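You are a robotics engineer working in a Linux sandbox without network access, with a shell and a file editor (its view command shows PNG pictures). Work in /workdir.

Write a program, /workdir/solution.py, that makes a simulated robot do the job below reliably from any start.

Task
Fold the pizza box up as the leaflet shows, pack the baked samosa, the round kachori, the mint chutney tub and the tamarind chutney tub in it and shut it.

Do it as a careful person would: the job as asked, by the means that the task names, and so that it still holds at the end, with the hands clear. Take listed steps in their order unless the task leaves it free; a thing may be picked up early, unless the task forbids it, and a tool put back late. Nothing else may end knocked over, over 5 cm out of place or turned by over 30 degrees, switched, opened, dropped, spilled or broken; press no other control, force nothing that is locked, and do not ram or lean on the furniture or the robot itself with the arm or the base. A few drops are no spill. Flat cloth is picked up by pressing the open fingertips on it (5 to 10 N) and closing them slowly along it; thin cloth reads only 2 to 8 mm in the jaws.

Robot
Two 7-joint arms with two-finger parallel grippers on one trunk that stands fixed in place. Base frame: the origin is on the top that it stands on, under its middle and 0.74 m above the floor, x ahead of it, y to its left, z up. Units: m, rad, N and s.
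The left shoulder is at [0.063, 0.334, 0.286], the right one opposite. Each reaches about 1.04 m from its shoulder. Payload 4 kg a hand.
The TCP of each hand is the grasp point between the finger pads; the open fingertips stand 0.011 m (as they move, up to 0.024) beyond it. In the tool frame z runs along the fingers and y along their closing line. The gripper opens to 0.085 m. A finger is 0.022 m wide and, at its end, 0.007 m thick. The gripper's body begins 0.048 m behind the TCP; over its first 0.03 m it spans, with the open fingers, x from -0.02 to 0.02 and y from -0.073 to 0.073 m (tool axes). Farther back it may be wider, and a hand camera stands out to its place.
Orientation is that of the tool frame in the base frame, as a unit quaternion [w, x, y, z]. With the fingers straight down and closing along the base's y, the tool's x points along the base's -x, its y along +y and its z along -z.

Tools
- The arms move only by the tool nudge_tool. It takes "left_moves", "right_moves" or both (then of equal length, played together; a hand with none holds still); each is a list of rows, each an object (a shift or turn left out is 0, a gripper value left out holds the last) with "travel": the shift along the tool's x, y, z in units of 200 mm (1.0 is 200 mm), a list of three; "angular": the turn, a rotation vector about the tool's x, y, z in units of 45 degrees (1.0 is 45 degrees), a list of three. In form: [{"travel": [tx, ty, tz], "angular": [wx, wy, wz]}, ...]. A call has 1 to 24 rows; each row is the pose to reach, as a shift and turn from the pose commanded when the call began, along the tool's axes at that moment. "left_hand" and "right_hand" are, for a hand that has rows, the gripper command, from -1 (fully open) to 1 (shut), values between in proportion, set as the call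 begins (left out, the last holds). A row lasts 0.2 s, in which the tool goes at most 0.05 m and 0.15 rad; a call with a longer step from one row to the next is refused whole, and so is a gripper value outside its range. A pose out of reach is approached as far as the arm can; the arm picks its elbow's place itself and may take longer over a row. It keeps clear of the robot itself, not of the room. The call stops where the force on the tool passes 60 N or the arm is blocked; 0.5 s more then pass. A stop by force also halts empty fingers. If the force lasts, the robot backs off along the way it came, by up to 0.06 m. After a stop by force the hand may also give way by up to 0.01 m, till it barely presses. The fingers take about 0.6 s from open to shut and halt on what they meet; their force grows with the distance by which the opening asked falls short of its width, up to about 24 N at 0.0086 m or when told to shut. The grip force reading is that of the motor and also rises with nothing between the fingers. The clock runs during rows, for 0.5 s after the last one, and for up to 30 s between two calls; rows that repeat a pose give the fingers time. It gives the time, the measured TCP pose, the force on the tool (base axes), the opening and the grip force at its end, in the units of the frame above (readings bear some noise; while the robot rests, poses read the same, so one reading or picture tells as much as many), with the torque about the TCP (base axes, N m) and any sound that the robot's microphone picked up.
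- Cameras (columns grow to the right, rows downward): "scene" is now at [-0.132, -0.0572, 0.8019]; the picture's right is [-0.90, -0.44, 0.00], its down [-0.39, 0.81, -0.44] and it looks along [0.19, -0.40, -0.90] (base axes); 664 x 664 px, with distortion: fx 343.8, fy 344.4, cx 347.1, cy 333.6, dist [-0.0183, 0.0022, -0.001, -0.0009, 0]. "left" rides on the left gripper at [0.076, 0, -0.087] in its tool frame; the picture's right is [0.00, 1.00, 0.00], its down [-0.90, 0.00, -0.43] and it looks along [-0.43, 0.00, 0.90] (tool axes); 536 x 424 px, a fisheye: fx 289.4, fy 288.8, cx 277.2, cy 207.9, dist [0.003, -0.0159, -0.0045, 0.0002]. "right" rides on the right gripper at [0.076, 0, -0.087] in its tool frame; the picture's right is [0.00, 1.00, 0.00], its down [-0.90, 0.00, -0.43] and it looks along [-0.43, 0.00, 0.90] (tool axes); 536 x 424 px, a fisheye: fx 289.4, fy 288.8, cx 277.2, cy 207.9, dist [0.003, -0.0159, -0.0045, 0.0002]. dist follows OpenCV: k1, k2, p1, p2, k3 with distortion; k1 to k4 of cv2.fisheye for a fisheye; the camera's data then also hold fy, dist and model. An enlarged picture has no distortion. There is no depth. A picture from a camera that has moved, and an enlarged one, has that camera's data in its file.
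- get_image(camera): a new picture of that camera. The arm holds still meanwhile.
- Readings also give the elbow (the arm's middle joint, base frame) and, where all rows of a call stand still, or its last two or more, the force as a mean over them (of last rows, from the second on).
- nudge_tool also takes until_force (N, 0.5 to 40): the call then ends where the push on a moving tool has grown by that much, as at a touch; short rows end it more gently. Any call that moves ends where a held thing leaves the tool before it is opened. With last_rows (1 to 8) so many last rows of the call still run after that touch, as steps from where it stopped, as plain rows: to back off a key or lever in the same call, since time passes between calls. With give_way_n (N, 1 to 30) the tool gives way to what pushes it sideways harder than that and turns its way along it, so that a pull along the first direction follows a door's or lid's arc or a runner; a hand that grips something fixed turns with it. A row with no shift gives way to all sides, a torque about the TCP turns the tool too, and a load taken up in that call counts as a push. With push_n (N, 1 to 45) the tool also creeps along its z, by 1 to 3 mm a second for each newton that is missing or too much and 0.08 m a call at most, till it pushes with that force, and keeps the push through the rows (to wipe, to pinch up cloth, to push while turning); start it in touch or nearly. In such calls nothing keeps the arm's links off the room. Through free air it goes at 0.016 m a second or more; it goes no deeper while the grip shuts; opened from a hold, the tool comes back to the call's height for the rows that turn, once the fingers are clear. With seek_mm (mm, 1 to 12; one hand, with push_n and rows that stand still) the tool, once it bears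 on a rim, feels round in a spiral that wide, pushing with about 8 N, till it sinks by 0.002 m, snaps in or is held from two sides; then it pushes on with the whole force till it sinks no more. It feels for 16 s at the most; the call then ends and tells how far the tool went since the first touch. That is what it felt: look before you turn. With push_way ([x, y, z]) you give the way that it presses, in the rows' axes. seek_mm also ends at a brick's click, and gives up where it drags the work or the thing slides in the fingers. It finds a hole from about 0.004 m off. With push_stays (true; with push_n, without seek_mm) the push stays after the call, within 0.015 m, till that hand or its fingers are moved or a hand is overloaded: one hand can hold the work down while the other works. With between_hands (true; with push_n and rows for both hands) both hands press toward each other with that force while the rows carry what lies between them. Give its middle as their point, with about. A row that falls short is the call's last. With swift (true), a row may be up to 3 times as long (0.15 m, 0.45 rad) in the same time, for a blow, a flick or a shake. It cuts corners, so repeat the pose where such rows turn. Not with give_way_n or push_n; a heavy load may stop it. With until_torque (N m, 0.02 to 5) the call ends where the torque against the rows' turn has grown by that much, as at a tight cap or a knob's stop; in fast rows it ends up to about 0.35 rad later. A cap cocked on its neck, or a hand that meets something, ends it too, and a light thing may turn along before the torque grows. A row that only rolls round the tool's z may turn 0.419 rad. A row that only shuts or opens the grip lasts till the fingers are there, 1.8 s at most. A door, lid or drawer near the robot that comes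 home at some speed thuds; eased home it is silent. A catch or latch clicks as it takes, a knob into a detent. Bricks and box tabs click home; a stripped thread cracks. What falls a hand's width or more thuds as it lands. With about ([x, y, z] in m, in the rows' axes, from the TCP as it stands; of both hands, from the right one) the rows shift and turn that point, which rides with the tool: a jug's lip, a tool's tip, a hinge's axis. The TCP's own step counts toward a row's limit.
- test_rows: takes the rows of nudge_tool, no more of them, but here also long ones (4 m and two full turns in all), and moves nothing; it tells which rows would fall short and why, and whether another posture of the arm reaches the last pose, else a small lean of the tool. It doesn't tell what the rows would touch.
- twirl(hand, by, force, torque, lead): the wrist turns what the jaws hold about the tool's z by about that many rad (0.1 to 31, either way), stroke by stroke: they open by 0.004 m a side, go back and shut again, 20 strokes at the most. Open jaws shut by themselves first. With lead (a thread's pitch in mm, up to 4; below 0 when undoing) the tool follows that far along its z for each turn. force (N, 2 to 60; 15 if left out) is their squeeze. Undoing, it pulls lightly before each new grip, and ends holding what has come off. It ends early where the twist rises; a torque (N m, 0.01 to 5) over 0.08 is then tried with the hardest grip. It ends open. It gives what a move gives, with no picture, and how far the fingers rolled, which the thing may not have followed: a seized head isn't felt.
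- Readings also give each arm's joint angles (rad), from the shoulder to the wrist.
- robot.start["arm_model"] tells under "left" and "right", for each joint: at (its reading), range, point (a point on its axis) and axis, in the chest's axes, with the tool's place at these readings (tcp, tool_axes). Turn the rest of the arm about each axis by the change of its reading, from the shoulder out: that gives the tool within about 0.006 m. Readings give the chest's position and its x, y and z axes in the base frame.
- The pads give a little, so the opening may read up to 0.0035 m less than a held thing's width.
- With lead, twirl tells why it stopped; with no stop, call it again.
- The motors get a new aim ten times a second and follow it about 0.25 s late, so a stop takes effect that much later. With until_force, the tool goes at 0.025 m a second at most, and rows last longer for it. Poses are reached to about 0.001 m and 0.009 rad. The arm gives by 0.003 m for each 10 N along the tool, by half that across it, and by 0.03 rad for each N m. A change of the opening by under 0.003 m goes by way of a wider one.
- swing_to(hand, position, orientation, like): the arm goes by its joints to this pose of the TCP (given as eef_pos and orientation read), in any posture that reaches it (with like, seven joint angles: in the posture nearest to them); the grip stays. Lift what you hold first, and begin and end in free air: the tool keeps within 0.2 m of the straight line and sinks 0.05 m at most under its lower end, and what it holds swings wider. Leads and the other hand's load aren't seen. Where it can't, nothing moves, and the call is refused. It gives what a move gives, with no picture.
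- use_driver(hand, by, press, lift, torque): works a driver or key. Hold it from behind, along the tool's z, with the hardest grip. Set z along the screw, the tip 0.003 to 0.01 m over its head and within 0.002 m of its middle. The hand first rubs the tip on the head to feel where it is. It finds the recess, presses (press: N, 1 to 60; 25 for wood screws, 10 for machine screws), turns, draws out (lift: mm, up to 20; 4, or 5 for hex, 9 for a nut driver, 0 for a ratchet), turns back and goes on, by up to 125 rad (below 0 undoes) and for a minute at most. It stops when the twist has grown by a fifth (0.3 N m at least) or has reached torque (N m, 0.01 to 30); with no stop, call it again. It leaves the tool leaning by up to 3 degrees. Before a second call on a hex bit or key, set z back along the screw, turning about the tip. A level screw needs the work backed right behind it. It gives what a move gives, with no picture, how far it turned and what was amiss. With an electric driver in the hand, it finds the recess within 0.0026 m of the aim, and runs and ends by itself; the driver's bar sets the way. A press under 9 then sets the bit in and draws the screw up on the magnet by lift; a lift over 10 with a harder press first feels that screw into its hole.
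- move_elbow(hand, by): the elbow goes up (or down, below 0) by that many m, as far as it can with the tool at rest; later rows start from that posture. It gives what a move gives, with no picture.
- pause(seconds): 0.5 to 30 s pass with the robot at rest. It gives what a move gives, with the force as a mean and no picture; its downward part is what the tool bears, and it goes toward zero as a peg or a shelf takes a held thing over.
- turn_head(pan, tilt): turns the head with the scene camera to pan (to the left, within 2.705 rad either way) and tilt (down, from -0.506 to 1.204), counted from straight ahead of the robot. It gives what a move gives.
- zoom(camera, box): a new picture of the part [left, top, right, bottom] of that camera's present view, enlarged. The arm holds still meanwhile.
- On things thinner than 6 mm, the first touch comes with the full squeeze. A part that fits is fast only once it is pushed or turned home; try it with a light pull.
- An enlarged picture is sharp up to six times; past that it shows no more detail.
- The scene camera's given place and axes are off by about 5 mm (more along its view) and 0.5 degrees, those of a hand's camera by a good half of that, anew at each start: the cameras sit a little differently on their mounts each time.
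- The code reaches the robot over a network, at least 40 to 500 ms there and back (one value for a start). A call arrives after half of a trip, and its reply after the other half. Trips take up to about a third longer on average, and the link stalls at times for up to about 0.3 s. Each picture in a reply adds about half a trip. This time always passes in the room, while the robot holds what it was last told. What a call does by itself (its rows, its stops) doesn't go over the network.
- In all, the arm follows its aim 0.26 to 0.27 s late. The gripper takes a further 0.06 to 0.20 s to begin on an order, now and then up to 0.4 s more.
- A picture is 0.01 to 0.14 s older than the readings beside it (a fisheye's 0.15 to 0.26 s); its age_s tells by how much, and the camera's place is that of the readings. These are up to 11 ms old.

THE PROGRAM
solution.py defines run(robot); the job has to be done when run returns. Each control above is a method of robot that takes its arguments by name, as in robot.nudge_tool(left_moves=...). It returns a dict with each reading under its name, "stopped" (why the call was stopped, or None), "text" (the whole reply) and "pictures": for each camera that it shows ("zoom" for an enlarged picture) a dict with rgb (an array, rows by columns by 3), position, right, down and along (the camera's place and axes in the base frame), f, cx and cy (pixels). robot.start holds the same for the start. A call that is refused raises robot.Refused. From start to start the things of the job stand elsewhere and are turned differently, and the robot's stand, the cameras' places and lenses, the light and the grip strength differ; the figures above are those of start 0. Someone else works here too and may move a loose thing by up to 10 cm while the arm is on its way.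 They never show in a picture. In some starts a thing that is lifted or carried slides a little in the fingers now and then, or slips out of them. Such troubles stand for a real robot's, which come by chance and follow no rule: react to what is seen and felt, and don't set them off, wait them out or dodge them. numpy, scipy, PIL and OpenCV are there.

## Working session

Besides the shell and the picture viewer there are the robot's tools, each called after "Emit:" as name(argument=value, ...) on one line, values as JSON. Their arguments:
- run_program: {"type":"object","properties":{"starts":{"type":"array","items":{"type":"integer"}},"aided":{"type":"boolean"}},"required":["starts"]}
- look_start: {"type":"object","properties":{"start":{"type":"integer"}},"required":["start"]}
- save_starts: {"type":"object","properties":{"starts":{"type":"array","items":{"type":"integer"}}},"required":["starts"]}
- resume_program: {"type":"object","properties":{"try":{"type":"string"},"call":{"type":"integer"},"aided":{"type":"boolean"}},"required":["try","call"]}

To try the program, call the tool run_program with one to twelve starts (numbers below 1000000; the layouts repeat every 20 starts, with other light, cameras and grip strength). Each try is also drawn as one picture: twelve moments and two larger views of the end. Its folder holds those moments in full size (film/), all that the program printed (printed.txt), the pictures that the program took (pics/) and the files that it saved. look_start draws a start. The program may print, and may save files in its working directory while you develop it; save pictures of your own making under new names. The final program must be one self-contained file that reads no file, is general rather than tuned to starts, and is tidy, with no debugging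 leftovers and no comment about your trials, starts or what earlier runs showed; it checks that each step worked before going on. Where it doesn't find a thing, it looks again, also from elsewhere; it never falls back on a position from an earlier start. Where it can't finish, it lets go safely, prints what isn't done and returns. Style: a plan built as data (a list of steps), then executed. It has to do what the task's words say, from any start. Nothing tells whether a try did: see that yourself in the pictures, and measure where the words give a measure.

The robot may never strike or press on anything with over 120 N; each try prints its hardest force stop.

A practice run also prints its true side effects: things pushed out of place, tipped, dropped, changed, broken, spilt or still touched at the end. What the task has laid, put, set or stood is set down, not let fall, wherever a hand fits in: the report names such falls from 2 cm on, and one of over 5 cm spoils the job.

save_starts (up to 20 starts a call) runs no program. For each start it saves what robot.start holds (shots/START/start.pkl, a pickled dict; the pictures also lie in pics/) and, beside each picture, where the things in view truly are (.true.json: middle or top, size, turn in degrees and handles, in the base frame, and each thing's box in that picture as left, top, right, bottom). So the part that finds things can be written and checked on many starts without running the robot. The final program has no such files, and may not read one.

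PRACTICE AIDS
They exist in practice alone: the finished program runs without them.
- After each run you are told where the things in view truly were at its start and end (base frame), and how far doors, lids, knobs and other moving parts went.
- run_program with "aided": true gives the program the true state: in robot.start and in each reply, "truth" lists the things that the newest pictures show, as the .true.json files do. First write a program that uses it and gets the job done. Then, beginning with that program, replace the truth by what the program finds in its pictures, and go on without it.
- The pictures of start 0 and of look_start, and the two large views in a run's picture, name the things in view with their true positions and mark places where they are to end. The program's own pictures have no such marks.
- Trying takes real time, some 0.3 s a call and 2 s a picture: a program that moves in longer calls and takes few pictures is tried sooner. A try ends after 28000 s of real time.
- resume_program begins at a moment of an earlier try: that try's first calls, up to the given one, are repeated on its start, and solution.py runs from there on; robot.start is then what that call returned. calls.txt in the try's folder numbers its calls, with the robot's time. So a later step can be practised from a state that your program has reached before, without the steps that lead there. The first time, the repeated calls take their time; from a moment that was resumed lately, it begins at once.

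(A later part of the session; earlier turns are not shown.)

```bash
cd /workdir; cut -c1-250 runs/039_start3/printed.txt | sed 's/fw=90 wt=93 iw=86 //; s/rs=90 rfe=90 //; s/ls=90 lfe=90 //' | head -70;  grep -i -E "click|sound|thud" runs/039_start3/log.txt | head; cat /tmp/t20.txt
```

```text
T0 1797985636.1197143
  team ('left', ((30, 0), 1)) holder [ 0.    -0.072  0.005] [-0.01  0.26  0.97] cpu 0.6
380s swept: rbe=171 lbe=85 | off [1. 0.] 0.0 tilt 0 F [-1.9  3.  -0.2] H 37.7 w 0.0 
385s released: rbe=101 lbe=85 | off [1. 0.] 0.0 tilt 0 F [-0.8  0.5  0. ] H 37.6 w 0.0 
386s off: rbe=101 lbe=85 | off [1. 0.] 0.0 tilt 0 
  test_rows says no
resync left [0.0048 0.0067 0.0023]
  team ('left', ((20, 0), 1)) holder [ 0.045 -0.022  0.005] [-0.13 -0.22  0.97] cpu 0.6
412s swept: rbe=101 ls=89 lfe=90 lbe=156 | off [-4. -3.] 3.0 tilt 0 F [ 6.6  1.1 -0.7] H 38.6 w 0.0 
416s released: rbe=101 lbe=91 | off [-3. -3.] 3.0 tilt 0 F [ 0.5 -0.1 -0.2] H 39.1 w 0.0 
417s off: rbe=101 lbe=91 | off [-3. -3.] 3.0 tilt 0 
-- raise_lid
resync left [-0.0043 -0.0035  0.0005]
  team ('left', (0.04, 12, 1, 35)) holder [ 0.044 -0.03   0.005] [-0.13 -0.22  0.97] cpu 0.7
432s caught: rbe=101 lbe=91 | off [-3. -3.] 3.0 tilt 0 F [-0.4 10.   9.1] H 35.6 w 0.0 0.221 0.0047 -0.0026 
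434s scrubbed: l=28 f=25 rbe=101 lbe=91 | off [-3. -4.] 3.0 tilt 0 F [-0.6 10.2  6.1] H 35.6 w 0.0 
436s off: l=28 f=9 rbe=101 lbe=91 | off [-3. -4.] 3.0 tilt 0 F [ 0.1 -0.3 -0.2] H 34.6 w 0.0 
440s lifting: l=35 f=12 rbe=101 lbe=91 | off [-3. -4.] 3.0 tilt 0 F [-1.2  0.6 -0.3] H 34.8 w 0.0 
442s up: bw=78 l=37 f=12 rbe=101 lbe=91 | off [-3. -4.] 3.0 tilt 0 F [0.3 0.1 0.5] H 35.4 w 0.0 
446s released: bw=26 l=37 f=11 rbe=101 lbe=91 | off [-3. -4.] 3.0 tilt 0 F [-0.3 -0.3  0.7] H 35.0 w 0.0 
452s looked: bw=26 l=14 f=11 rbe=101 lbe=91 | off [ 0. -0.] -0.0 tilt 0 
-- fold_on_lid right wing
resync right [-0.0046  0.0026 -0.0002]
  team ('right', (-0.01, 0, 0, 1)) holder [-0.007  0.208  0.077] [-0.73 -0.34  0.59] cpu 0.8
464s rocked: bw=20 l=6 f=11 rbe=101 lbe=91 | off [-0.4753 -5.2849] 0.0 tilt 26 F [-1.1  0.2  0.2] H 38.8 w 0.0 
469s caught: bw=20 l=6 f=11 rbe=101 rw=4 lbe=91 | off [-0.4753 -5.2849] 0.0 tilt 26 F [16.3 -2.3 -0.6] H 37.1 w 0.0 0.0424 0.0145 -0.0045 
472s scrubbed: bw=20 l=6 f=11 rbe=101 rw=9 lbe=91 | off [-0.4753 -5.2849] 0.0 tilt 26 F [-0.4 -0.2 -0.8] H 37.2 w 0.0 
474s lifted: bw=20 l=6 f=11 rbe=101 rw=61 lbe=91 | off [-0.4753 -5.2849] 0.0 tilt 26 F [ 4.7  0.7 -0.4] H 37.7 w 0.0 
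482s crushed: bw=20 l=5 f=11 rbe=101 rw=172 lbe=91 | off [-0.4753 -5.2849] 0.0 tilt 25 F [-0.9  1.1 12. ] H 38.1 w 0.0 
485s released: bw=20 l=5 f=11 rbe=101 rw=101 lbe=91 | off [-0.4753 -5.2849] 0.0 tilt 25 F [-0.4 -0.2 -0.2] H 37.3 w 0.0 
492s looked: bw=19 l=9 f=11 rbe=101 rw=101 lbe=91 | off [-0.  0.] -0.0 tilt 0 
-- fold_on_lid left wing
resync right [ 0.0033 -0.0047 -0.0011]
  team ('right', (-0.01, 0, 0, 1)) holder [0.008 0.219 0.061] [ 0.73 -0.3   0.61] cpu 0.9
513s rocked: bw=19 l=5 f=11 rbe=101 rw=100 lbe=91 | off [-0.5276  1.2154] 0.0 tilt 24 F [0.3 0.2 0.1] H 42.8 w 0.0 
516s caught: bw=19 l=5 f=11 rbe=101 rw=100 lbe=91 | off [-0.5276  1.2154] 0.0 tilt 24 F [-18.5   0.4  11.5] H 43.1 w 0.0 0.0419 0.0088 -0.0028 
519s scrubbed: bw=19 l=5 f=11 rbe=101 rw=100 lbe=91 lw=6 | off [0.471  1.1631] 0.0 tilt 24 F [ 0.5 -0.5  6.5] H 43.1 w 0.0 
522s lifted: bw=19 l=5 f=11 rbe=101 rw=100 lbe=91 lw=61 | off [0.471  1.1631] 0.0 tilt 24 F [-7.6 -0.3  3.8] H 41.9 w 0.0 
530s crushed: bw=19 l=5 f=11 rbe=101 rw=100 lbe=91 lw=172 | off [0.471  1.1631] 0.0 tilt 24 F [-0.3 -2.4 16.9] H 43.1 w 0.0 
533s released: bw=19 l=5 f=11 rbe=101 rw=100 lbe=91 lw=101 | off [0.471  1.1631] 0.0 tilt 24 F [ 0.1 -0.  -0.6] H 41.7 w 0.0 
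543s looked: bw=18 l=8 f=11 rbe=101 rw=100 lbe=91 lw=101 | off [-0.  0.] -0.0 tilt 0 
-- fold_on_lid flap
  team ('left', (0.0, 12, 0, 1)) holder [-0.022  0.227  0.059] [ 0.51 -0.61  0.61] cpu 0.9
566s rocked: bw=18 l=5 f=11 rbe=101 rw=100 lbe=91 lw=101 | off [0.471  2.1469] 0.0 tilt 23 F [-0.1 -0.9  0.5] H 36.9 w 0.0 
569s caught: bw=18 l=5 f=11 rbe=101 rw=100 lbe=91 lw=101 | off [0.471  2.1469] 0.0 tilt 23 F [ 0.3 17.1  9.2] H 36.8 w 0.0 0.0429 0.0092 -0.0036 
572s scrubbed: bw=18 l=5 f=15 rbe=101 rw=100 lbe=91 lw=101 | off [0.471  2.1469] 0.0 tilt 23 F [-0.3  0.6  3.1] H 36.4 w 0.0 
575s lifted: bw=18 l=5 f=68 rbe=101 rw=100 lbe=91 lw=101 | off [0.471  2.1469] 0.0 tilt 23 F [-0.8  3.3  0.2] H 37.6 w 0.0 
576s crushed: bw=18 l=5 f=108 rbe=101 rw=100 lbe=91 lw=101 | off [0.471  2.1469] 0.0 tilt 23 F [0.8 2.7 1.2] H 37.6 w 0.0 
579s released: bw=18 l=5 f=53 rbe=101 rw=100 lbe=91 lw=101 | off [0.471  2.1469] 0.0 tilt 23 F [-0.  -0.2  0.7] H 36.7 w 0.0 
588s looked: bw=18 l=8 f=53 rbe=101 rw=100 lbe=91 lw=101 | off [-0.  0.] -0.0 tilt 0 
resync right [0.0023 0.0047 0.0002]
598s lifted: bw=18 l=8 f=53 rbe=101 rw=100 lbe=91 lw=101 | off [-0.  0.] -0.0 tilt 0 F [ 0.4  0.1 -1. ] H -0.2 w 0.0491 0.0491 
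no way to the box
617s lifted: bw=18 l=8 f=53 rbe=101 rw=100 lbe=91 lw=101 | off [-0.  0.] -0.0 tilt 0 F [-0.8 -0.8 -1.4] H -0.1 w 0.0519 0.0519 
624s down: bw=18 l=8 f=53 rbe=101 rw=100 lbe=91 lw=101 | off [-0.  0.] -0.0 tilt 0 F [-0.9 -0.4 -0.6] H -1.0 w 0.0519 
626s placed: bw=18 l=8 f=53 rbe=101 rw=100 lbe=91 lw=101 | off [-0.  0.] -0.0 tilt 0 F [-0.4 -0.1  0.5] H 0.5 w 0.0662 [ 0.0353 -0.0339  0.019 ] 
647s lifted: bw=18 l=8 f=53 rbe=101 rw=100 lbe=91 lw=101 | off [-0.  0.] -0.0 tilt 0 F [ 0.1  0.4 -0.5] H -0.2 w 0.0477 0.0477 
652s down: bw=18 l=8 f=53 rbe=101 rw=100 lbe=91 lw=101 | off [-0.  0.] -0.0 tilt 0 F [-0.1  0.3 -1.8] H 0.9 w 0.0477 
655s placed: bw=18 l=8 f=53 rbe=101 rw=100 lbe=91 lw=101 | off [-0.  0.] -0.0 tilt 0 F [ 0.2 -0.   0.4] H 0.2 w 0.0619 [-0.035  -0.0372  0.022 ] 
664s lifted: bw=18 l=8 f=53 rbe=101 rw=100 lbe=91 lw=101 | off [-0.  0.] -0.0 tilt 0 F [-0.2 -0.7  1. ] H 0.4 w 0.0476 0.0476 
676s down: bw=18 l=8 f=53 rbe=101 rw=100 lbe=91 lw=101 | off [-0.  0.] -0.0 tilt 0 F [ 0.5  0.4 -0.2] H -0.2 w 0.0476 
678s placed: bw=18 l=8 f=53 rbe=101 rw=100 lbe=91 lw=101 | off [-0.  0.] -0.0 tilt 0 F [0.  0.1 0.4] H -0.1 w 0.0622 [0.0368 0.0331 0.021 ] 
resync left [ 0.0064 -0.0019  0.0031]
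690s looked: bw=18 l=8 f=53 rbe=101 rw=100 lbe=91 lw=101 | off [-0.  0.] -0.0 tilt 0 
-- shut
  shut left (0, 0, 1) (0, -20, 1)
resync left [-0.0054  0.0019 -0.0011]
705s 58: bw=18 l=18 f=54 rbe=101 rw=100 lbe=91 lw=101 | off [-0.157  -2.9959] -0.0 tilt 0 F [-0.6 -1.   0.3] H -0.9 w 0.0001 
705s 58: bw=18 l=18 f=54 rbe=101 rw=100 lbe=91 lw=101 | off [-0.157  -2.9959] -0.0 tilt 0 F [-0.8  0.  -0.9] H 0.3 w 0.0002 
708s upright: bw=86 l=32 f=54 rbe=101 rw=100 lbe=91 lw=101 | off [-0.157  -2.9959] -0.0 tilt 0 F [-0.1  0.7 -0.3] H 1.2 w 0.0002 
old 77 1 98 F31 90 | 1 95 F34 81 | 0 66 F36 32 | 0 82 F21 40 | 0 62 F33 29 | 0 80 F37 38 | 0 85 F41 41 | 0 72 F39 34
old 83 1 110 F40 90 | 1 111 F37 90 | 1 96 F32 80 | 1 95 F29 81 | 1 88 F33 76 | 1 87 F31 76 | 1 111 F44 90 | 1 92 F39 78
old 90 1 111 F42 90 | 1 110 F38 90 | 1 111 F45 90 | 1 110 F37 90 | 1 111 F35 90 | 1 110 F38 90 | 1 111 F42 90 | 1 111 F42 90
near 77 1 104 F39 90 | 1 98 F34 90 | 0 70 F34 34 | 1 88 F37 77 | 0 70 F29 33 | 1 85 F40 71 | 1 95 F42 80 | 0 76 F39 36
near 83 1 110 F39 90 | 1 110 F35 90 | 1 100 F32 82 | 1 97 F39 82 | 1 94 F33 80 | 1 106 F38 90 | 1 110 F38 90 | 1 100 F39 90
near 90 1 111 F38 90 | 1 110 F38 90 | 1 112 F36 90 | 1 111 F40 90 | 1 111 F36 90 | 1 110 F38 90 | 1 111 F43 90 | 1 112 F37 90
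near2 77 1 100 F40 90 | 1 99 F37 90 | 1 101 F39 90 | 0 90 F12 66 | 0 72 F33 41 | 1 78 F43 80 | 1 98 F35 82 | 1 77 F46 80
near2 83 1 111 F38 90 | 1 111 F36 90 | 1 105 F37 90 | 1 97 F38 90 | 1 97 F33 81 | 1 109 F40 90 | 1 111 F44 90 | 1 107 F40 90
near2 90 1 111 F38 90 | 1 111 F33 90 | 1 112 F44 90 | 1 108 F39 90 | 1 105 F33 90 | 1 110 F36 90 | 1 112 F42 90 | 1 112 F38 90
re 77 1 39 F16 72 | 0 35 F10 46 | 0 53 F37 50 | 0 55 F30 45 | 0 46 F30 45 | 0 48 F38 44 | 0 43 F36 49 | 0 62 F23 52
re 83 1 33 F16 73 | 0 45 F 1 43 | 0 38 F12 47 | 1 33 F12 72 | 1 35 F45 74 | 0 24 F10 45 | 0 48 F 1 46 | 1 40 F18 72
re 90 1 82 F16 72 | 0 38 F40 45 | 0 49 F 0 47 | 0 45 F 1 43 | 0 44 F 1 42 | 0 44 F 0 42 | 0 48 F 1 46 | 0 52 F 0 49
old 77 1 98 F31 90 | 1 95 F34 90 | 0 66 F36 33 | 1 82 F21 78 | 0 62 F33 29 | 1 80 F37 76 | 1 85 F41 90 | 0 72 F39 34
old 83 1 110 F40 90 | 1 111 F37 90 | 1 96 F32 90 | 1 95 F29 90 | 1 88 F33 81 | 1 87 F31 90 | 1 111 F44 90 | 1 92 F39 90
old 90 1 111 F42 90 | 1 110 F38 90 | 1 111 F45 90 | 1 110 F37 90 | 1 111 F35 90 | 1 110 F38 90 | 1 111 F42 90 | 1 111 F42 90
near 77 1 104 F39 90 | 1 98 F34 90 | 0 70 F34 34 | 1 88 F37 90 | 0 70 F29 33 | 1 85 F40 90 | 1 95 F42 90 | 1 76 F39 72
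near 83 1 110 F39 90 | 1 110 F35 90 | 1 100 F32 90 | 1 97 F39 90 | 1 94 F33 90 | 1 106 F38 90 | 1 110 F38 90 | 1 100 F39 90
near 90 1 111 F38 90 | 1 110 F38 90 | 1 112 F36 90 | 1 111 F40 90 | 1 111 F36 90 | 1 110 F38 90 | 1 111 F43 90 | 1 112 F37 90
near2 77 1 100 F40 90 | 1 99 F37 90 | 1 101 F39 90 | 0 90 F12 67 | 1 72 F33 71 | 1 78 F43 90 | 1 98 F35 90 | 1 77 F46 90
near2 83 1 111 F38 90 | 1 111 F36 90 | 1 105 F37 90 | 1 97 F38 90 | 1 97 F33 90 | 1 109 F40 90 | 1 111 F44 90 | 1 107 F40 90
near2 90 1 111 F38 90 | 1 111 F33 90 | 1 112 F44 90 | 1 108 F39 90 | 1 105 F33 90 | 1 110 F36 90 | 1 112 F42 90 | 1 112 F38 90
re 77 1 39 F16 72 | 1 35 F10 72 | 0 53 F37 50 | 0 55 F30 45 | 0 46 F30 45 | 0 48 F38 44 | 0 43 F36 49 | 0 62 F23 52
re 83 1 33 F16 72 | 0 45 F 1 43 | 1 38 F12 74 | 1 33 F12 72 | 1 35 F45 80 | 0 24 F10 45 | 0 48 F 1 46 | 1 40 F18 90
re 90 1 82 F16 72 | 0 38 F40 45 | 0 49 F 0 50 | 0 45 F 1 46 | 0 44 F 1 43 | 0 44 F 0 46 | 0 48 F 1 46 | 0 52 F 0 52
```

View /workdir/runs/039_start3/film.png

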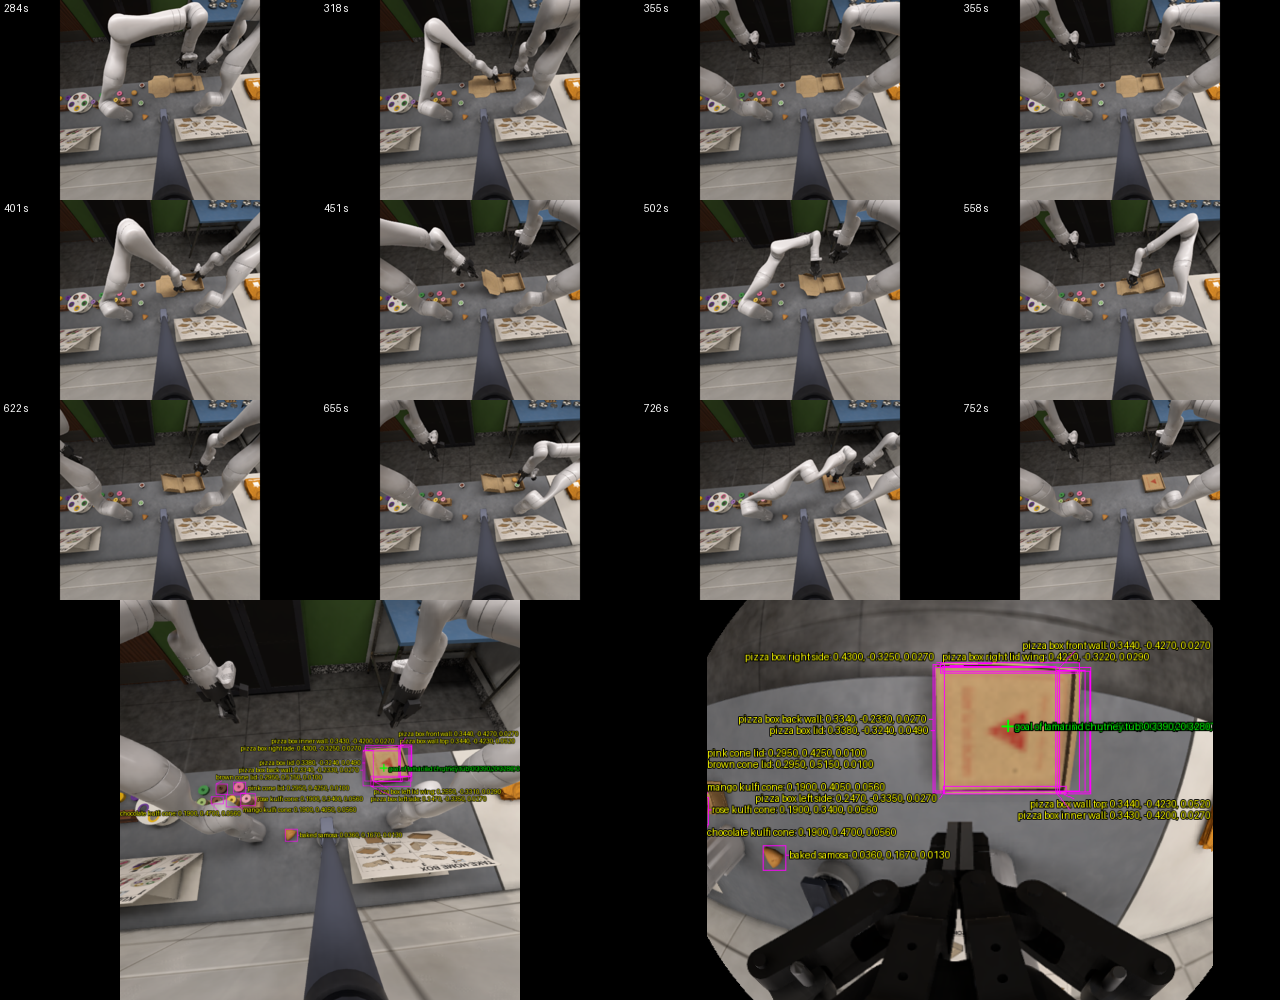

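```bash
cd /workdir
awk '($1>386 && $1<434) || ($1>452 && $1<470)' runs/039_start3/log.txt | cut -c1-200; grep -v "^[0-9]" runs/03[6-9]_start*/log.txt | cut -d: -f2- | cut -c1-260 | sed 's/[0-9.]\+/N/g' | sort | uniq -c | sort -rn | head -20
```

```text
386.2 rt2.2 nudge r n4  tip [  0.4 -70.6  80.9] F [ 0.2 -0.4  0.5] O [ 0.3  0.4 -0.7] w 0.0 q [ 0.78  0.44  0.92  2.36 -0.18  0.48 -1.32] 
391.9 rt7.3 nudge r n23  tip [ 44.  -21.1  79.9] F [ 0.7 -0.1 -0.1] O [-0.1  0.3  0.8] w 0.0 q [-0.64  0.4  -0.43  2.28 -0.22  0.43  1.5 ] 
393.9 rt4.0 nudge r n7  tip [ 43.6 -22.1   4.9] F [-5.  -1.9 34.6] O [-0.7  0.6  0.4] w 0.0 q [-0.58  0.63 -0.38  2.34 -0.18  0.14  1.5 ] 
394.7 rt1.9 nudge r n1  tip [ 43.7 -22.    4.9] F [-1.6  2.5 37.2] O [-0.2 -0.4 -0.5] w 0.0 q [-0.59  0.64 -0.39  2.35 -0.18  0.12  1.51] 
396.6 rt4.3 nudge l n6  tip [-139.2  105.8   86.3] F [-0.1 -0.5  0.9] O [-1.2  2.7 38.9] w 0.0 q [ 1.42  0.61  0.24  1.8  -0.57  0.47 -1.19] 
397.3 rt1.6 nudge l n1  tip [-145.7   97.4   84.5] F [ 0.3  0.1 -0.6] O [-1.1  2.1 38.9] w 0.0 q [ 1.43  0.63  0.24  1.78 -0.57  0.48 -1.21] 
400.9 rt9.0 nudge l n15  tip [-79.1 125.3  11.7] F [ 0.2 -0.3 -0.3] O [-2.2  2.4 37.5] w 0.0 q [ 0.98  0.78 -0.19  1.8  -0.11  0.27 -0.24] 
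404.5 rt10.6 nudge l n15  tip [-66.   60.7  10.8] F [5.1 6.6 1. ] O [-3.4  0.8 38.4] w 0.0 q [ 0.85  0.93 -0.5   1.55  0.56  0.46  0.87] 
405.3 rt2.3 nudge l n1  tip [-69.9  57.5  10.9] F [ 7.8  3.8 -0.2] O [-4.8 -0.6 39.1] w 0.0 q [ 0.87  0.93 -0.5   1.55  0.56  0.46  0.86] 
411.9 rt14.7 pause r n0  tip [ 41.4 -23.2   5. ] F [-4.8  0.  38.6] O [ 6.5  1.4 -0.7] w 0.0 q [-0.59  0.63 -0.38  2.35 -0.17  0.13  1.51] 
415.7 rt10.0 nudge l n15  tip [-55.2 126.1  84.1] F [ 0.5 -0.1 -0.2] O [-4.6  0.1 39.1] w 0.0 q [ 0.92  0.66 -0.26  1.73 -0.01  0.46 -0.05] 
417.4 rt3.7 nudge r n5  tip [ 44.7 -21.9  79.3] F [-0.3  0.1  0.5] O [ 0.   0.8 -0.2] w 0.0 q [-0.62  0.39 -0.4   2.29 -0.25  0.43  1.53] 
418.8 rt2.2 nudge r n1  tip [ 44.  -31.6  80.2] F [-0.3 -0.1  1.5] O [ 0.5 -0.4  0. ] w 0.0 q [-0.66  0.4  -0.4   2.28 -0.24  0.45  1.56] 
420.8 rt4.0 nudge r n7  tip [ 45.9 -29.3   5. ] F [-3.4  4.  33.3] O [ 0.3 -0.1  0.8] w 0.0 q [-0.61  0.64 -0.38  2.34 -0.21  0.15  1.57] 
421.6 rt1.8 nudge r n1  tip [ 45.8 -29.3   5. ] F [-0.6  2.5 36.6] O [-0.6  0.2  0.2] w 0.0 q [-0.61  0.64 -0.38  2.34 -0.21  0.14  1.57] 
426.7 rt12.3 nudge l n22  tip [-28.  395.8  83.5] F [ 1.8 -0.9  0.4] O [-1.6  2.4 35.4] w 0.0 q [ 1.06  0.52  0.48  1.99 -0.45  0.91 -1.86] 
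427.6 rt3.6 nudge l n1  tip [-22.6 398.5  82.6] F [-0.2 -0.3  0.5] O [-1.7  1.9 35.2] w 0.0 q [ 1.04  0.53  0.48  1.98 -0.45  0.92 -1.85] 
429.6 rt5.5 nudge l n7  tip [-22.8 397.3   0.6] F [-0.6  1.   4.7] O [-0.4  2.8 35.6] w 0.0 q [ 0.98  0.71  0.4   2.03 -0.61  0.71 -1.7 ] 
431.0 rt3.9 nudge l n4  tip [-23.2 384.7   0.6] F [1.3 5.6 7. ] O [-0.3  2.7 35.6] w 0.0 q [ 1.01  0.72  0.4   2.   -0.6   0.74 -1.74] 
431.8 rt2.0 nudge l n1  tip [-23.3 384.6   0.8] F [-0.4 10.   9.1] O [-0.5  2.8 35.6] w 0.0 q [ 1.01  0.72  0.41  1.99 -0.6   0.74 -1.74] 
433.7 rt5.2 nudge l n6  tip [-25.1 346.5 120.4] F [-0.6 10.2  6.1] O [-1.4 -0.1 35.6] w 0.0 q [ 1.15  0.54  0.52  1.8  -0.43  1.09 -2.  ] 
457.5 rt8.2 nudge l n21  tip [ -6.4 166.7 122.3] F [0.4 0.1 0. ] O [ 0.7 -0.9  0.3] w 0.0 q [ 1.53  0.75  0.01  1.68  1.03  0.98 -2.24] 
460.1 rt6.2 nudge l n10  tip [ -6.4 231.9  10.3] F [-2.9  3.3 23.9] O [-0.2 -1.   0.2] w 0.0 q [ 1.61  0.92  0.13  1.93  1.28  0.75 -2.72] 
461.1 rt2.3 nudge l n2  tip [ -6.5 232.   10.2] F [-1.7  2.4 37.4] O [-0.1 -0.8  0.5] w 0.0 q [ 1.63  0.93  0.13  1.94  1.29  0.75 -2.75] 
463.2 rt5.8 nudge r n7  tip [145.8 231.7  81.3] F [-0.5 -0.2  0.9] O [-0.7  1.8 38.1] w 0.0 q [ 0.28  0.67 -0.4   1.66  0.32  0.88 -0.75] 
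464.0 rt1.5 nudge r n1  tip [152.1 228.4  81.1] F [-1.1  0.2  0.2] O [-2.2  2.  38.8] w 0.0 q [ 0.27  0.67 -0.4   1.67  0.33  0.86 -0.75] 
466.1 rt5.3 nudge r n7  tip [152.3 216.5  -3.2] F [ 0.2 -0.1 -0.4] O [-1.1  1.3 37.5] w 0.0 q [ 0.31  0.81 -0.32  1.73  0.39  0.65 -0.8 ] 
467.7 rt3.2 nudge r n5  tip [142.1 215.4  -1.7] F [ 9.4 -0.5  1.1] O [-0.9  1.2 37.6] w 0.0 q [ 0.33  0.78 -0.3   1.78  0.39  0.61 -0.83] 
468.7 rt2.9 nudge r n2  tip [141.7 215.4   0.2] F [16.3 -2.3 -0.6] O [-1.5  1.4 37.1] w 0.0 q [ 0.34  0.78 -0.3   1.8   0.4   0.59 -0.84] 
      1        heard: click, click
```

```bash
cd /workdir; ls; ls dev dev/src; wc -l dev/src/*.py; cat dev/src/00_head.py dev/src/10_arm.py
```

```text
__pycache__
dev
my
pics
runs
shots
solution.py
start0
dev:
aid.py
cam.py
cma.py
e1.py
e10.py
e11.py
e12.py
e13.py
e2.py
e3.py
e4.py
e5.py
e6.py
e7.py
e8.py
e9.py
fake.py
kin0.py
mont.py
ov.py
per.py
shots.py
sim.py
src
src_036
t1.py
t10.py
t11.py
t12.py
t13.py
t14.py
t15.py
t16.py
t17.py
t18.py
t19.py
t2.py
t20.py
t3.py
t4.py
t5.py
t6.py
t7.py
t8.py
t9.py
truescene.py
x.sh
xlib.py

dev/src:
00_head.py
10_arm.py
20_box.py
30_photo.py
40_scene.py
50_plan.py
60_job.py
  108 dev/src/00_head.py
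  198 dev/src/10_arm.py
   69 dev/src/20_box.py
  193 dev/src/30_photo.py
  162 dev/src/40_scene.py
  135 dev/src/50_plan.py
  507 dev/src/60_job.py
 1372 total
"""Fold a flat pizza box as its leaflet shows, pack four snacks in it and shut it.

Lengths are in metres, forces in newtons, and angles in degrees unless a name says otherwise.
"""
import itertools
from collections import namedtuple

import cv2
import numpy as np
from numpy.linalg import inv, norm
from scipy import ndimage
from scipy.spatial.transform import Rotation

HANDS = ("left", "right")
OTHER = {"left": "right", "right": "left"}


class Failed(Exception):
    """A step could not be done."""


# ---------------------------------------------------------------- poses

def frame(rotation=np.eye(3), origin=(0, 0, 0)):
    pose = np.eye(4)
    pose[:3, :3], pose[:3, 3] = rotation, origin
    return pose


def shift(x=0.0, y=0.0, z=0.0):
    return frame(origin=(x, y, z))


def sin(angle):
    return np.sin(np.radians(angle))


def cos(angle):
    return np.cos(np.radians(angle))


def rx(a):
    return frame([[1, 0, 0], [0, cos(a), -sin(a)], [0, sin(a), cos(a)]])


def ry(a):
    return frame([[cos(a), 0, sin(a)], [0, 1, 0], [-sin(a), 0, cos(a)]])


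def rz(a):
    return frame([[cos(a), -sin(a), 0], [sin(a), cos(a), 0], [0, 0, 1]])


def turn_of(vector):
    return Rotation.from_rotvec(vector).as_matrix()


def vector_of(rotation):
    return Rotation.from_matrix(rotation).as_rotvec()


def place(pose, points):
    return np.asarray(points, float) @ pose[:3, :3].T + pose[:3, 3]


def heading(pose):
    return np.degrees(np.arctan2(pose[1, 0], pose[0, 0]))


def wrap(angle):
    return (angle + 180) % 360 - 180


def unit(vectors):
    return vectors / np.maximum(norm(vectors, axis=-1, keepdims=True), 1e-9)


DOWN = frame(np.diag([-1.0, 1.0, -1.0]))


def lean_and_yaw(pose):
    """Split a tool's orientation into its lean off the vertical (a rotation vector) and its yaw."""
    along = pose[:3, 2]
    lean = unit(np.cross([0, 0, -1.0], along)) * np.arccos(np.clip(-along[2], -1, 1))
    return lean, heading(turn_of(-lean) @ pose[:3, :3] @ DOWN[:3, :3])


def line(start, goal, stride=0.046, turns=0):
    """Poses from start (left out) to goal, a row apart; turns adds whole turns of yaw."""
    (lean0, yaw0), (lean1, yaw1) = lean_and_yaw(start), lean_and_yaw(goal)
    spin = wrap(yaw1 - yaw0) + 360 * turns
    travel = goal[:3, 3] - start[:3, 3]
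    count = int(np.ceil(max(norm(travel) / stride, (norm(lean1 - lean0) + abs(np.radians(spin))) / 0.14, 0.5)))
    return [frame(turn_of(lean0 + s * (lean1 - lean0)), start[:3, 3] + s * travel) @ rz(yaw0 + s * spin) @ DOWN
            for s in np.arange(1, count + 1) / count]


def through(start, poses, stride=0.046):
    rows = [start]
    for pose in poses:
        rows += line(rows[-1], pose, stride)
    return rows[1:]


def raised(pose, by):
    return shift(z=by) @ pose


# ---------------------------------------------------------------- the arms

OPEN = 0.085                     # widest opening of the jaws
PAD_HALF, PAD_THICK = 0.011, 0.0075
STIFFNESS = 1900.0               # N/m with which a fingertip resists being pushed off its aim
TRUNK = np.array([(-0.03 - 0.07 * z, 0, z, 0.055) for z in np.arange(0.03, 0.9, 0.05)])


def tip_length(width):
    """How far the fingertips stand beyond the TCP at this opening."""
    return np.sqrt(0.059 ** 2 - (width / 2 - 0.005) ** 2) - 0.0348


def hand_balls(width):
    """The hand as balls (x, y, z, radius) in the tool frame. The first four are the pads."""
    tip, half = tip_length(width), width / 2
    pairs = [(0, half + 0.004, tip - 0.011, 0.010), (0, half + 0.007, tip - 0.028, 0.012),
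             (0, half + 0.008, tip - 0.050, 0.017), (0, half + 0.026, tip - 0.052, 0.015),
             (0, 0.045 + half / 2.6, tip - 0.076, 0.016), (0, 0.020, -0.068, 0.023),
             (0, 0.050, -0.085, 0.018), (0.045, 0.025, -0.165, 0.030)]
    singles = [(0, 0, -0.100, 0.040), (0.076, 0, -0.095, 0.021), (0.050, 0, -0.115, 0.020),
               (0, 0, -0.135, 0.041), (0, 0, -0.175, 0.043), (0, 0, -0.22, 0.045), (0, 0, -0.265, 0.050)]
    return np.array([(x, s * y, z, r) for x, y, z, r in pairs for s in (1, -1)] + singles)


def gaps(balls, others):
    """Least gap between every set of balls (n, a, 4) and every other one (m, b, 4), as (n, m)."""
    a, b = balls.reshape(-1, 4).astype(np.float32), others.reshape(-1, 4).astype(np.float32)
    square = (a[:, :3] ** 2).sum(1)[:, None] + (b[:, :3] ** 2).sum(1) - 2 * a[:, :3] @ b[:, :3].T
    gap = np.sqrt(np.maximum(square, 0)) - a[:, 3:] - b[:, 3]
    return gap.reshape(len(balls), -1, len(b)).min(1).reshape(len(balls), len(others), -1).min(2)


class Arm:
    """Kinematics and bulk of one arm. All methods work on whole arrays of postures or poses."""

    def __init__(self, model, chest):
        self.at, self.limits = np.array(model["at"]), np.array(model["range"])
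        self.points = place(chest, model["point"])
        self.axes = unit(np.array(model["axis"]) @ chest[:3, :3].T)
        self.tool = chest @ frame(np.array(model["tool_axes"]).T, model["tcp"])
        self.shoulder = np.r_[self.points[0, :2], self.points[1, 2]]
        self.upper, self.fore = norm(self.points[3] - self.points[1]), norm(self.points[5] - self.points[3])
        self.hand = norm(self.tool[:3, 3] - self.points[5])
        self.wrist_axis = unit(np.cross(self.points[5] - self.points[3], self.tool[:3, 2])) @ self.tool[:3, :3]
        self.stub = np.array([np.r_[self.shoulder - (0, 0, drop), radius]
                              for drop, radius in [(0, 0.062)] + [(drop, 0.052) for drop in np.arange(0.05, 0.3, 0.04)]])

    def forward(self, joints):
        """Tool poses, joint points and joint axes for postures (n, 7)."""
        pose = np.tile(np.eye(4), (len(joints), 1, 1))
        points, axes = np.empty((2, len(joints), 7, 3))
        for i, (point, axis) in enumerate(zip(self.points, self.axes)):
            points[:, i], axes[:, i] = pose[:, :3, :3] @ point + pose[:, :3, 3], pose[:, :3, :3] @ axis
            cross, angle = np.cross(np.eye(3), axis), (joints[:, i] - self.at[i])[:, None, None]
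            step = np.tile(np.eye(4), (len(joints), 1, 1))
            step[:, :3, :3] += np.sin(angle) * cross + (1 - np.cos(angle)) * cross @ cross
            step[:, :3, 3] = point - step[:, :3, :3] @ point
            pose = pose @ step
        return pose @ self.tool, points, axes

    def follow(self, joints, paths):
        """Predict the least joint motion along paths (n, k, 4, 4): postures, elbows and the misses."""
        joints = np.tile(joints, (len(paths), 1))
        postures, elbows, misses = [], [], []
        for goal in paths.swapaxes(0, 1):
            for last in (False, False, False, True):
                pose, points, axes = self.forward(joints)
                error = np.c_[goal[:, :3, 3] - pose[:, :3, 3],
                              np.cross(pose[:, :3, :3], goal[:, :3, :3], axis=1).sum(2) / 2]
                if not last:
                    columns = np.concatenate([np.cross(axes, pose[:, None, :3, 3] - points), axes], 2)
                    gain = np.linalg.solve(columns.swapaxes(1, 2) @ columns + 1e-4 * np.eye(6), error[..., None])
                    joints = np.clip(joints + np.clip((columns @ gain)[..., 0], -0.25, 0.25), *self.limits.T)
            postures.append(joints)
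            elbows.append(points[:, 3])
            misses.append(norm(error * (1, 1, 1, 0.2, 0.2, 0.2), axis=1))
        return np.stack(postures, 1), np.stack(elbows, 1), np.stack(misses, 1)

    def elbow_up(self, poses):
        """The highest elbow for each tool pose of paths (..., k, 4, 4), and how much reach is to spare there."""
        reach = poses[..., :3, 3] - self.hand * poses[..., :3, 2] - self.shoulder
        length, along = norm(reach, axis=-1, keepdims=True), unit(reach)
        foot = np.clip((length ** 2 + self.upper ** 2 - self.fore ** 2) / (2 * length), -self.upper, self.upper)
        elbow = foot * along + np.sqrt(self.upper ** 2 - foot ** 2) * unit((0, 0, 1) - along * along[..., 2:])
        nearest = np.sqrt(self.upper ** 2 + self.fore ** 2 + 2 * self.upper * self.fore * np.cos(self.limits[3, 1]))
        bend = np.arccos(np.clip((unit(reach - elbow) * poses[..., :3, 2]).sum(-1), -1, 1))
        wrist_axis = (np.cross(reach - elbow, poses[..., :3, 2])[..., None] * poses[..., :3, :3]).sum(-2)
        roll = np.arctan2(np.cross(wrist_axis, self.wrist_axis)[..., 2], wrist_axis @ self.wrist_axis)
        roll = np.unwrap((self.at[6] + roll * (self.axes[6] @ self.tool[:3, 2]) + np.pi) % (2 * np.pi) - np.pi)
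        spare = np.minimum.reduce([length[..., 0] - nearest, self.upper + self.fore - 0.01 - length[..., 0],
                                   0.1 * (self.limits[5, 1] - bend), norm(reach[..., :2], axis=-1) - 0.15,
                                   0.06 * (self.limits[6, 1] - 0.13 - np.abs(roll))])
        self.roll = roll
        return self.shoulder + elbow, spare

    def balls(self, poses, elbows, width):
        """The hand, forearm and upper arm as balls (..., b, 4)."""
        hand = hand_balls(width)
        wrists = poses[..., :3, 3] - self.hand * poses[..., :3, 2]
        centres = [hand[:, :3] @ poses[..., :3, :3].swapaxes(-1, -2) + poses[..., None, :3, 3]]
        for start, end, count in ((wrists, elbows, 6), (elbows, self.shoulder, 7)):
            centres.append(start[..., None, :] + (np.arange(count) / count)[:, None] * (end - start)[..., None, :])
        centres = np.concatenate(centres, -2)
        radii = np.r_[hand[:, 3], 0.055, 0.048, 0.045, 0.045, 0.048, 0.055, 0.062, 0.055, [0.05] * 5]
        return np.concatenate([centres, np.broadcast_to(radii[:, None], centres.shape[:-1] + (1,))], -1)


def rows_from(start, poses):
    return [dict(travel=(step[:3, 3] / 0.2).tolist(), angular=(vector_of(step[:3, :3]) / (np.pi / 4)).tolist())
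            for step in inv(start) @ np.array(poses)]


class Rig:
    """The robot behind poses in the base frame. It keeps track of where each hand was told to be."""

    def __init__(self, robot):
        self.robot, self.reading = robot, robot.start
        chest = frame(np.array(robot.start["chest axes"]).T, robot.start["chest position"])
        self.arms = {hand: Arm(robot.start["arm_model"][hand], chest) for hand in HANDS}
        self.aim = {hand: self.pose(hand) for hand in HANDS}
        self.width = {hand: OPEN for hand in HANDS}
        self.heard, self.laden = "", False

    def pose(self, hand):
        w, x, y, z = self.reading[hand + "_orientation"]
        return frame(Rotation.from_quat([x, y, z, w]).as_matrix(), self.reading[hand + "_eef_pos"])

    def force(self, hand):
        return np.array(self.reading[hand + "_ft_force"])

    def opening(self, hand):
        return self.reading[hand + "_grip_width"]

    def joints(self, hand):
        return np.array(self.reading[hand + "_joint angles"])

    def balls(self, hand):
        elbow = self.arms[hand].forward(self.joints(hand)[None])[1][0, 3]
        return self.arms[hand].balls(self.pose(hand), elbow, self.width[hand])

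    def call(self, tool, **arguments):
        self.reading = getattr(self.robot, tool)(**arguments)
        self.heard += "".join(text for text in self.reading["text"].splitlines() if "click" in text)
        return self.reading["stopped"]

    def move(self, hand, poses, width=None, stride=0.046, **options):
        """Go through the poses; returns why the hand stopped early, or None."""
        rows = through(self.aim[hand], poses, stride)
        if width is not None:
            self.width[hand] = width
            options[hand + "_hand"] = float(np.clip(1 - 2 * width / OPEN, -1, 1))
        for part in np.array_split(np.array(rows), (len(rows) + 23) // 24):
            options[hand + "_moves"] = rows_from(self.aim[hand], part)
            stopped = self.call("nudge_tool", **options)
            options.pop(hand + "_hand", None)
            here = self.pose(hand)
            if stopped and "row's line" in stopped:
                fine = np.array(through(self.aim[hand], part, 0.0002))
                self.aim[hand] = fine[np.argmin(norm(fine[:, :3, 3] - here[:3, 3], axis=1))]
            elif stopped or "out of reach" in self.reading["text"]:
                self.aim[hand] = here
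                stopped = stopped or "out of reach"
            else:
                self.aim[hand] = part[-1]
            if stopped:
                return stopped
        return None

    def go(self, hand, poses, width=None, stride=0.046):
        """A move that has to arrive. Card that springs out of the jaws on the way is no reason to stop."""
        stopped = self.move(hand, poses, width, stride)
        if stopped and "left the tool" in stopped and not self.laden:
            stopped = self.move(hand, poses[-1:], width, stride)
        if stopped:
            raise Failed(f"the {hand} hand did not arrive: {stopped}")

    def can(self, hand, poses):
        """Whether the robot itself finds these poses within its reach, one after the other."""
        rows = through(self.aim[hand], poses)
        rows = [rows[i] for i in np.unique(np.linspace(len(rows) - 1, 0, 24).round().astype(int))]
        try:
            return "fall short" not in self.robot.test_rows(**{hand + "_moves": rows_from(self.aim[hand], rows)})["text"]
        except self.robot.Refused:
            return True

    def touch(self, hand, goal, force):
        """Feel towards the goal; tells whether something was met. The aim runs ahead of the hand."""
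        ahead = shift(*0.008 * unit(goal[:3, 3] - self.aim[hand][:3, 3])) @ goal
        stopped = self.move(hand, [ahead], stride=0.0035, until_force=force)
        if stopped and "as was asked" not in stopped:
            raise Failed(f"the {hand} hand did not arrive: {stopped}")
        return bool(stopped)

    def picture(self, camera):
        return self.robot.get_image(camera=camera)["pictures"][camera]
```

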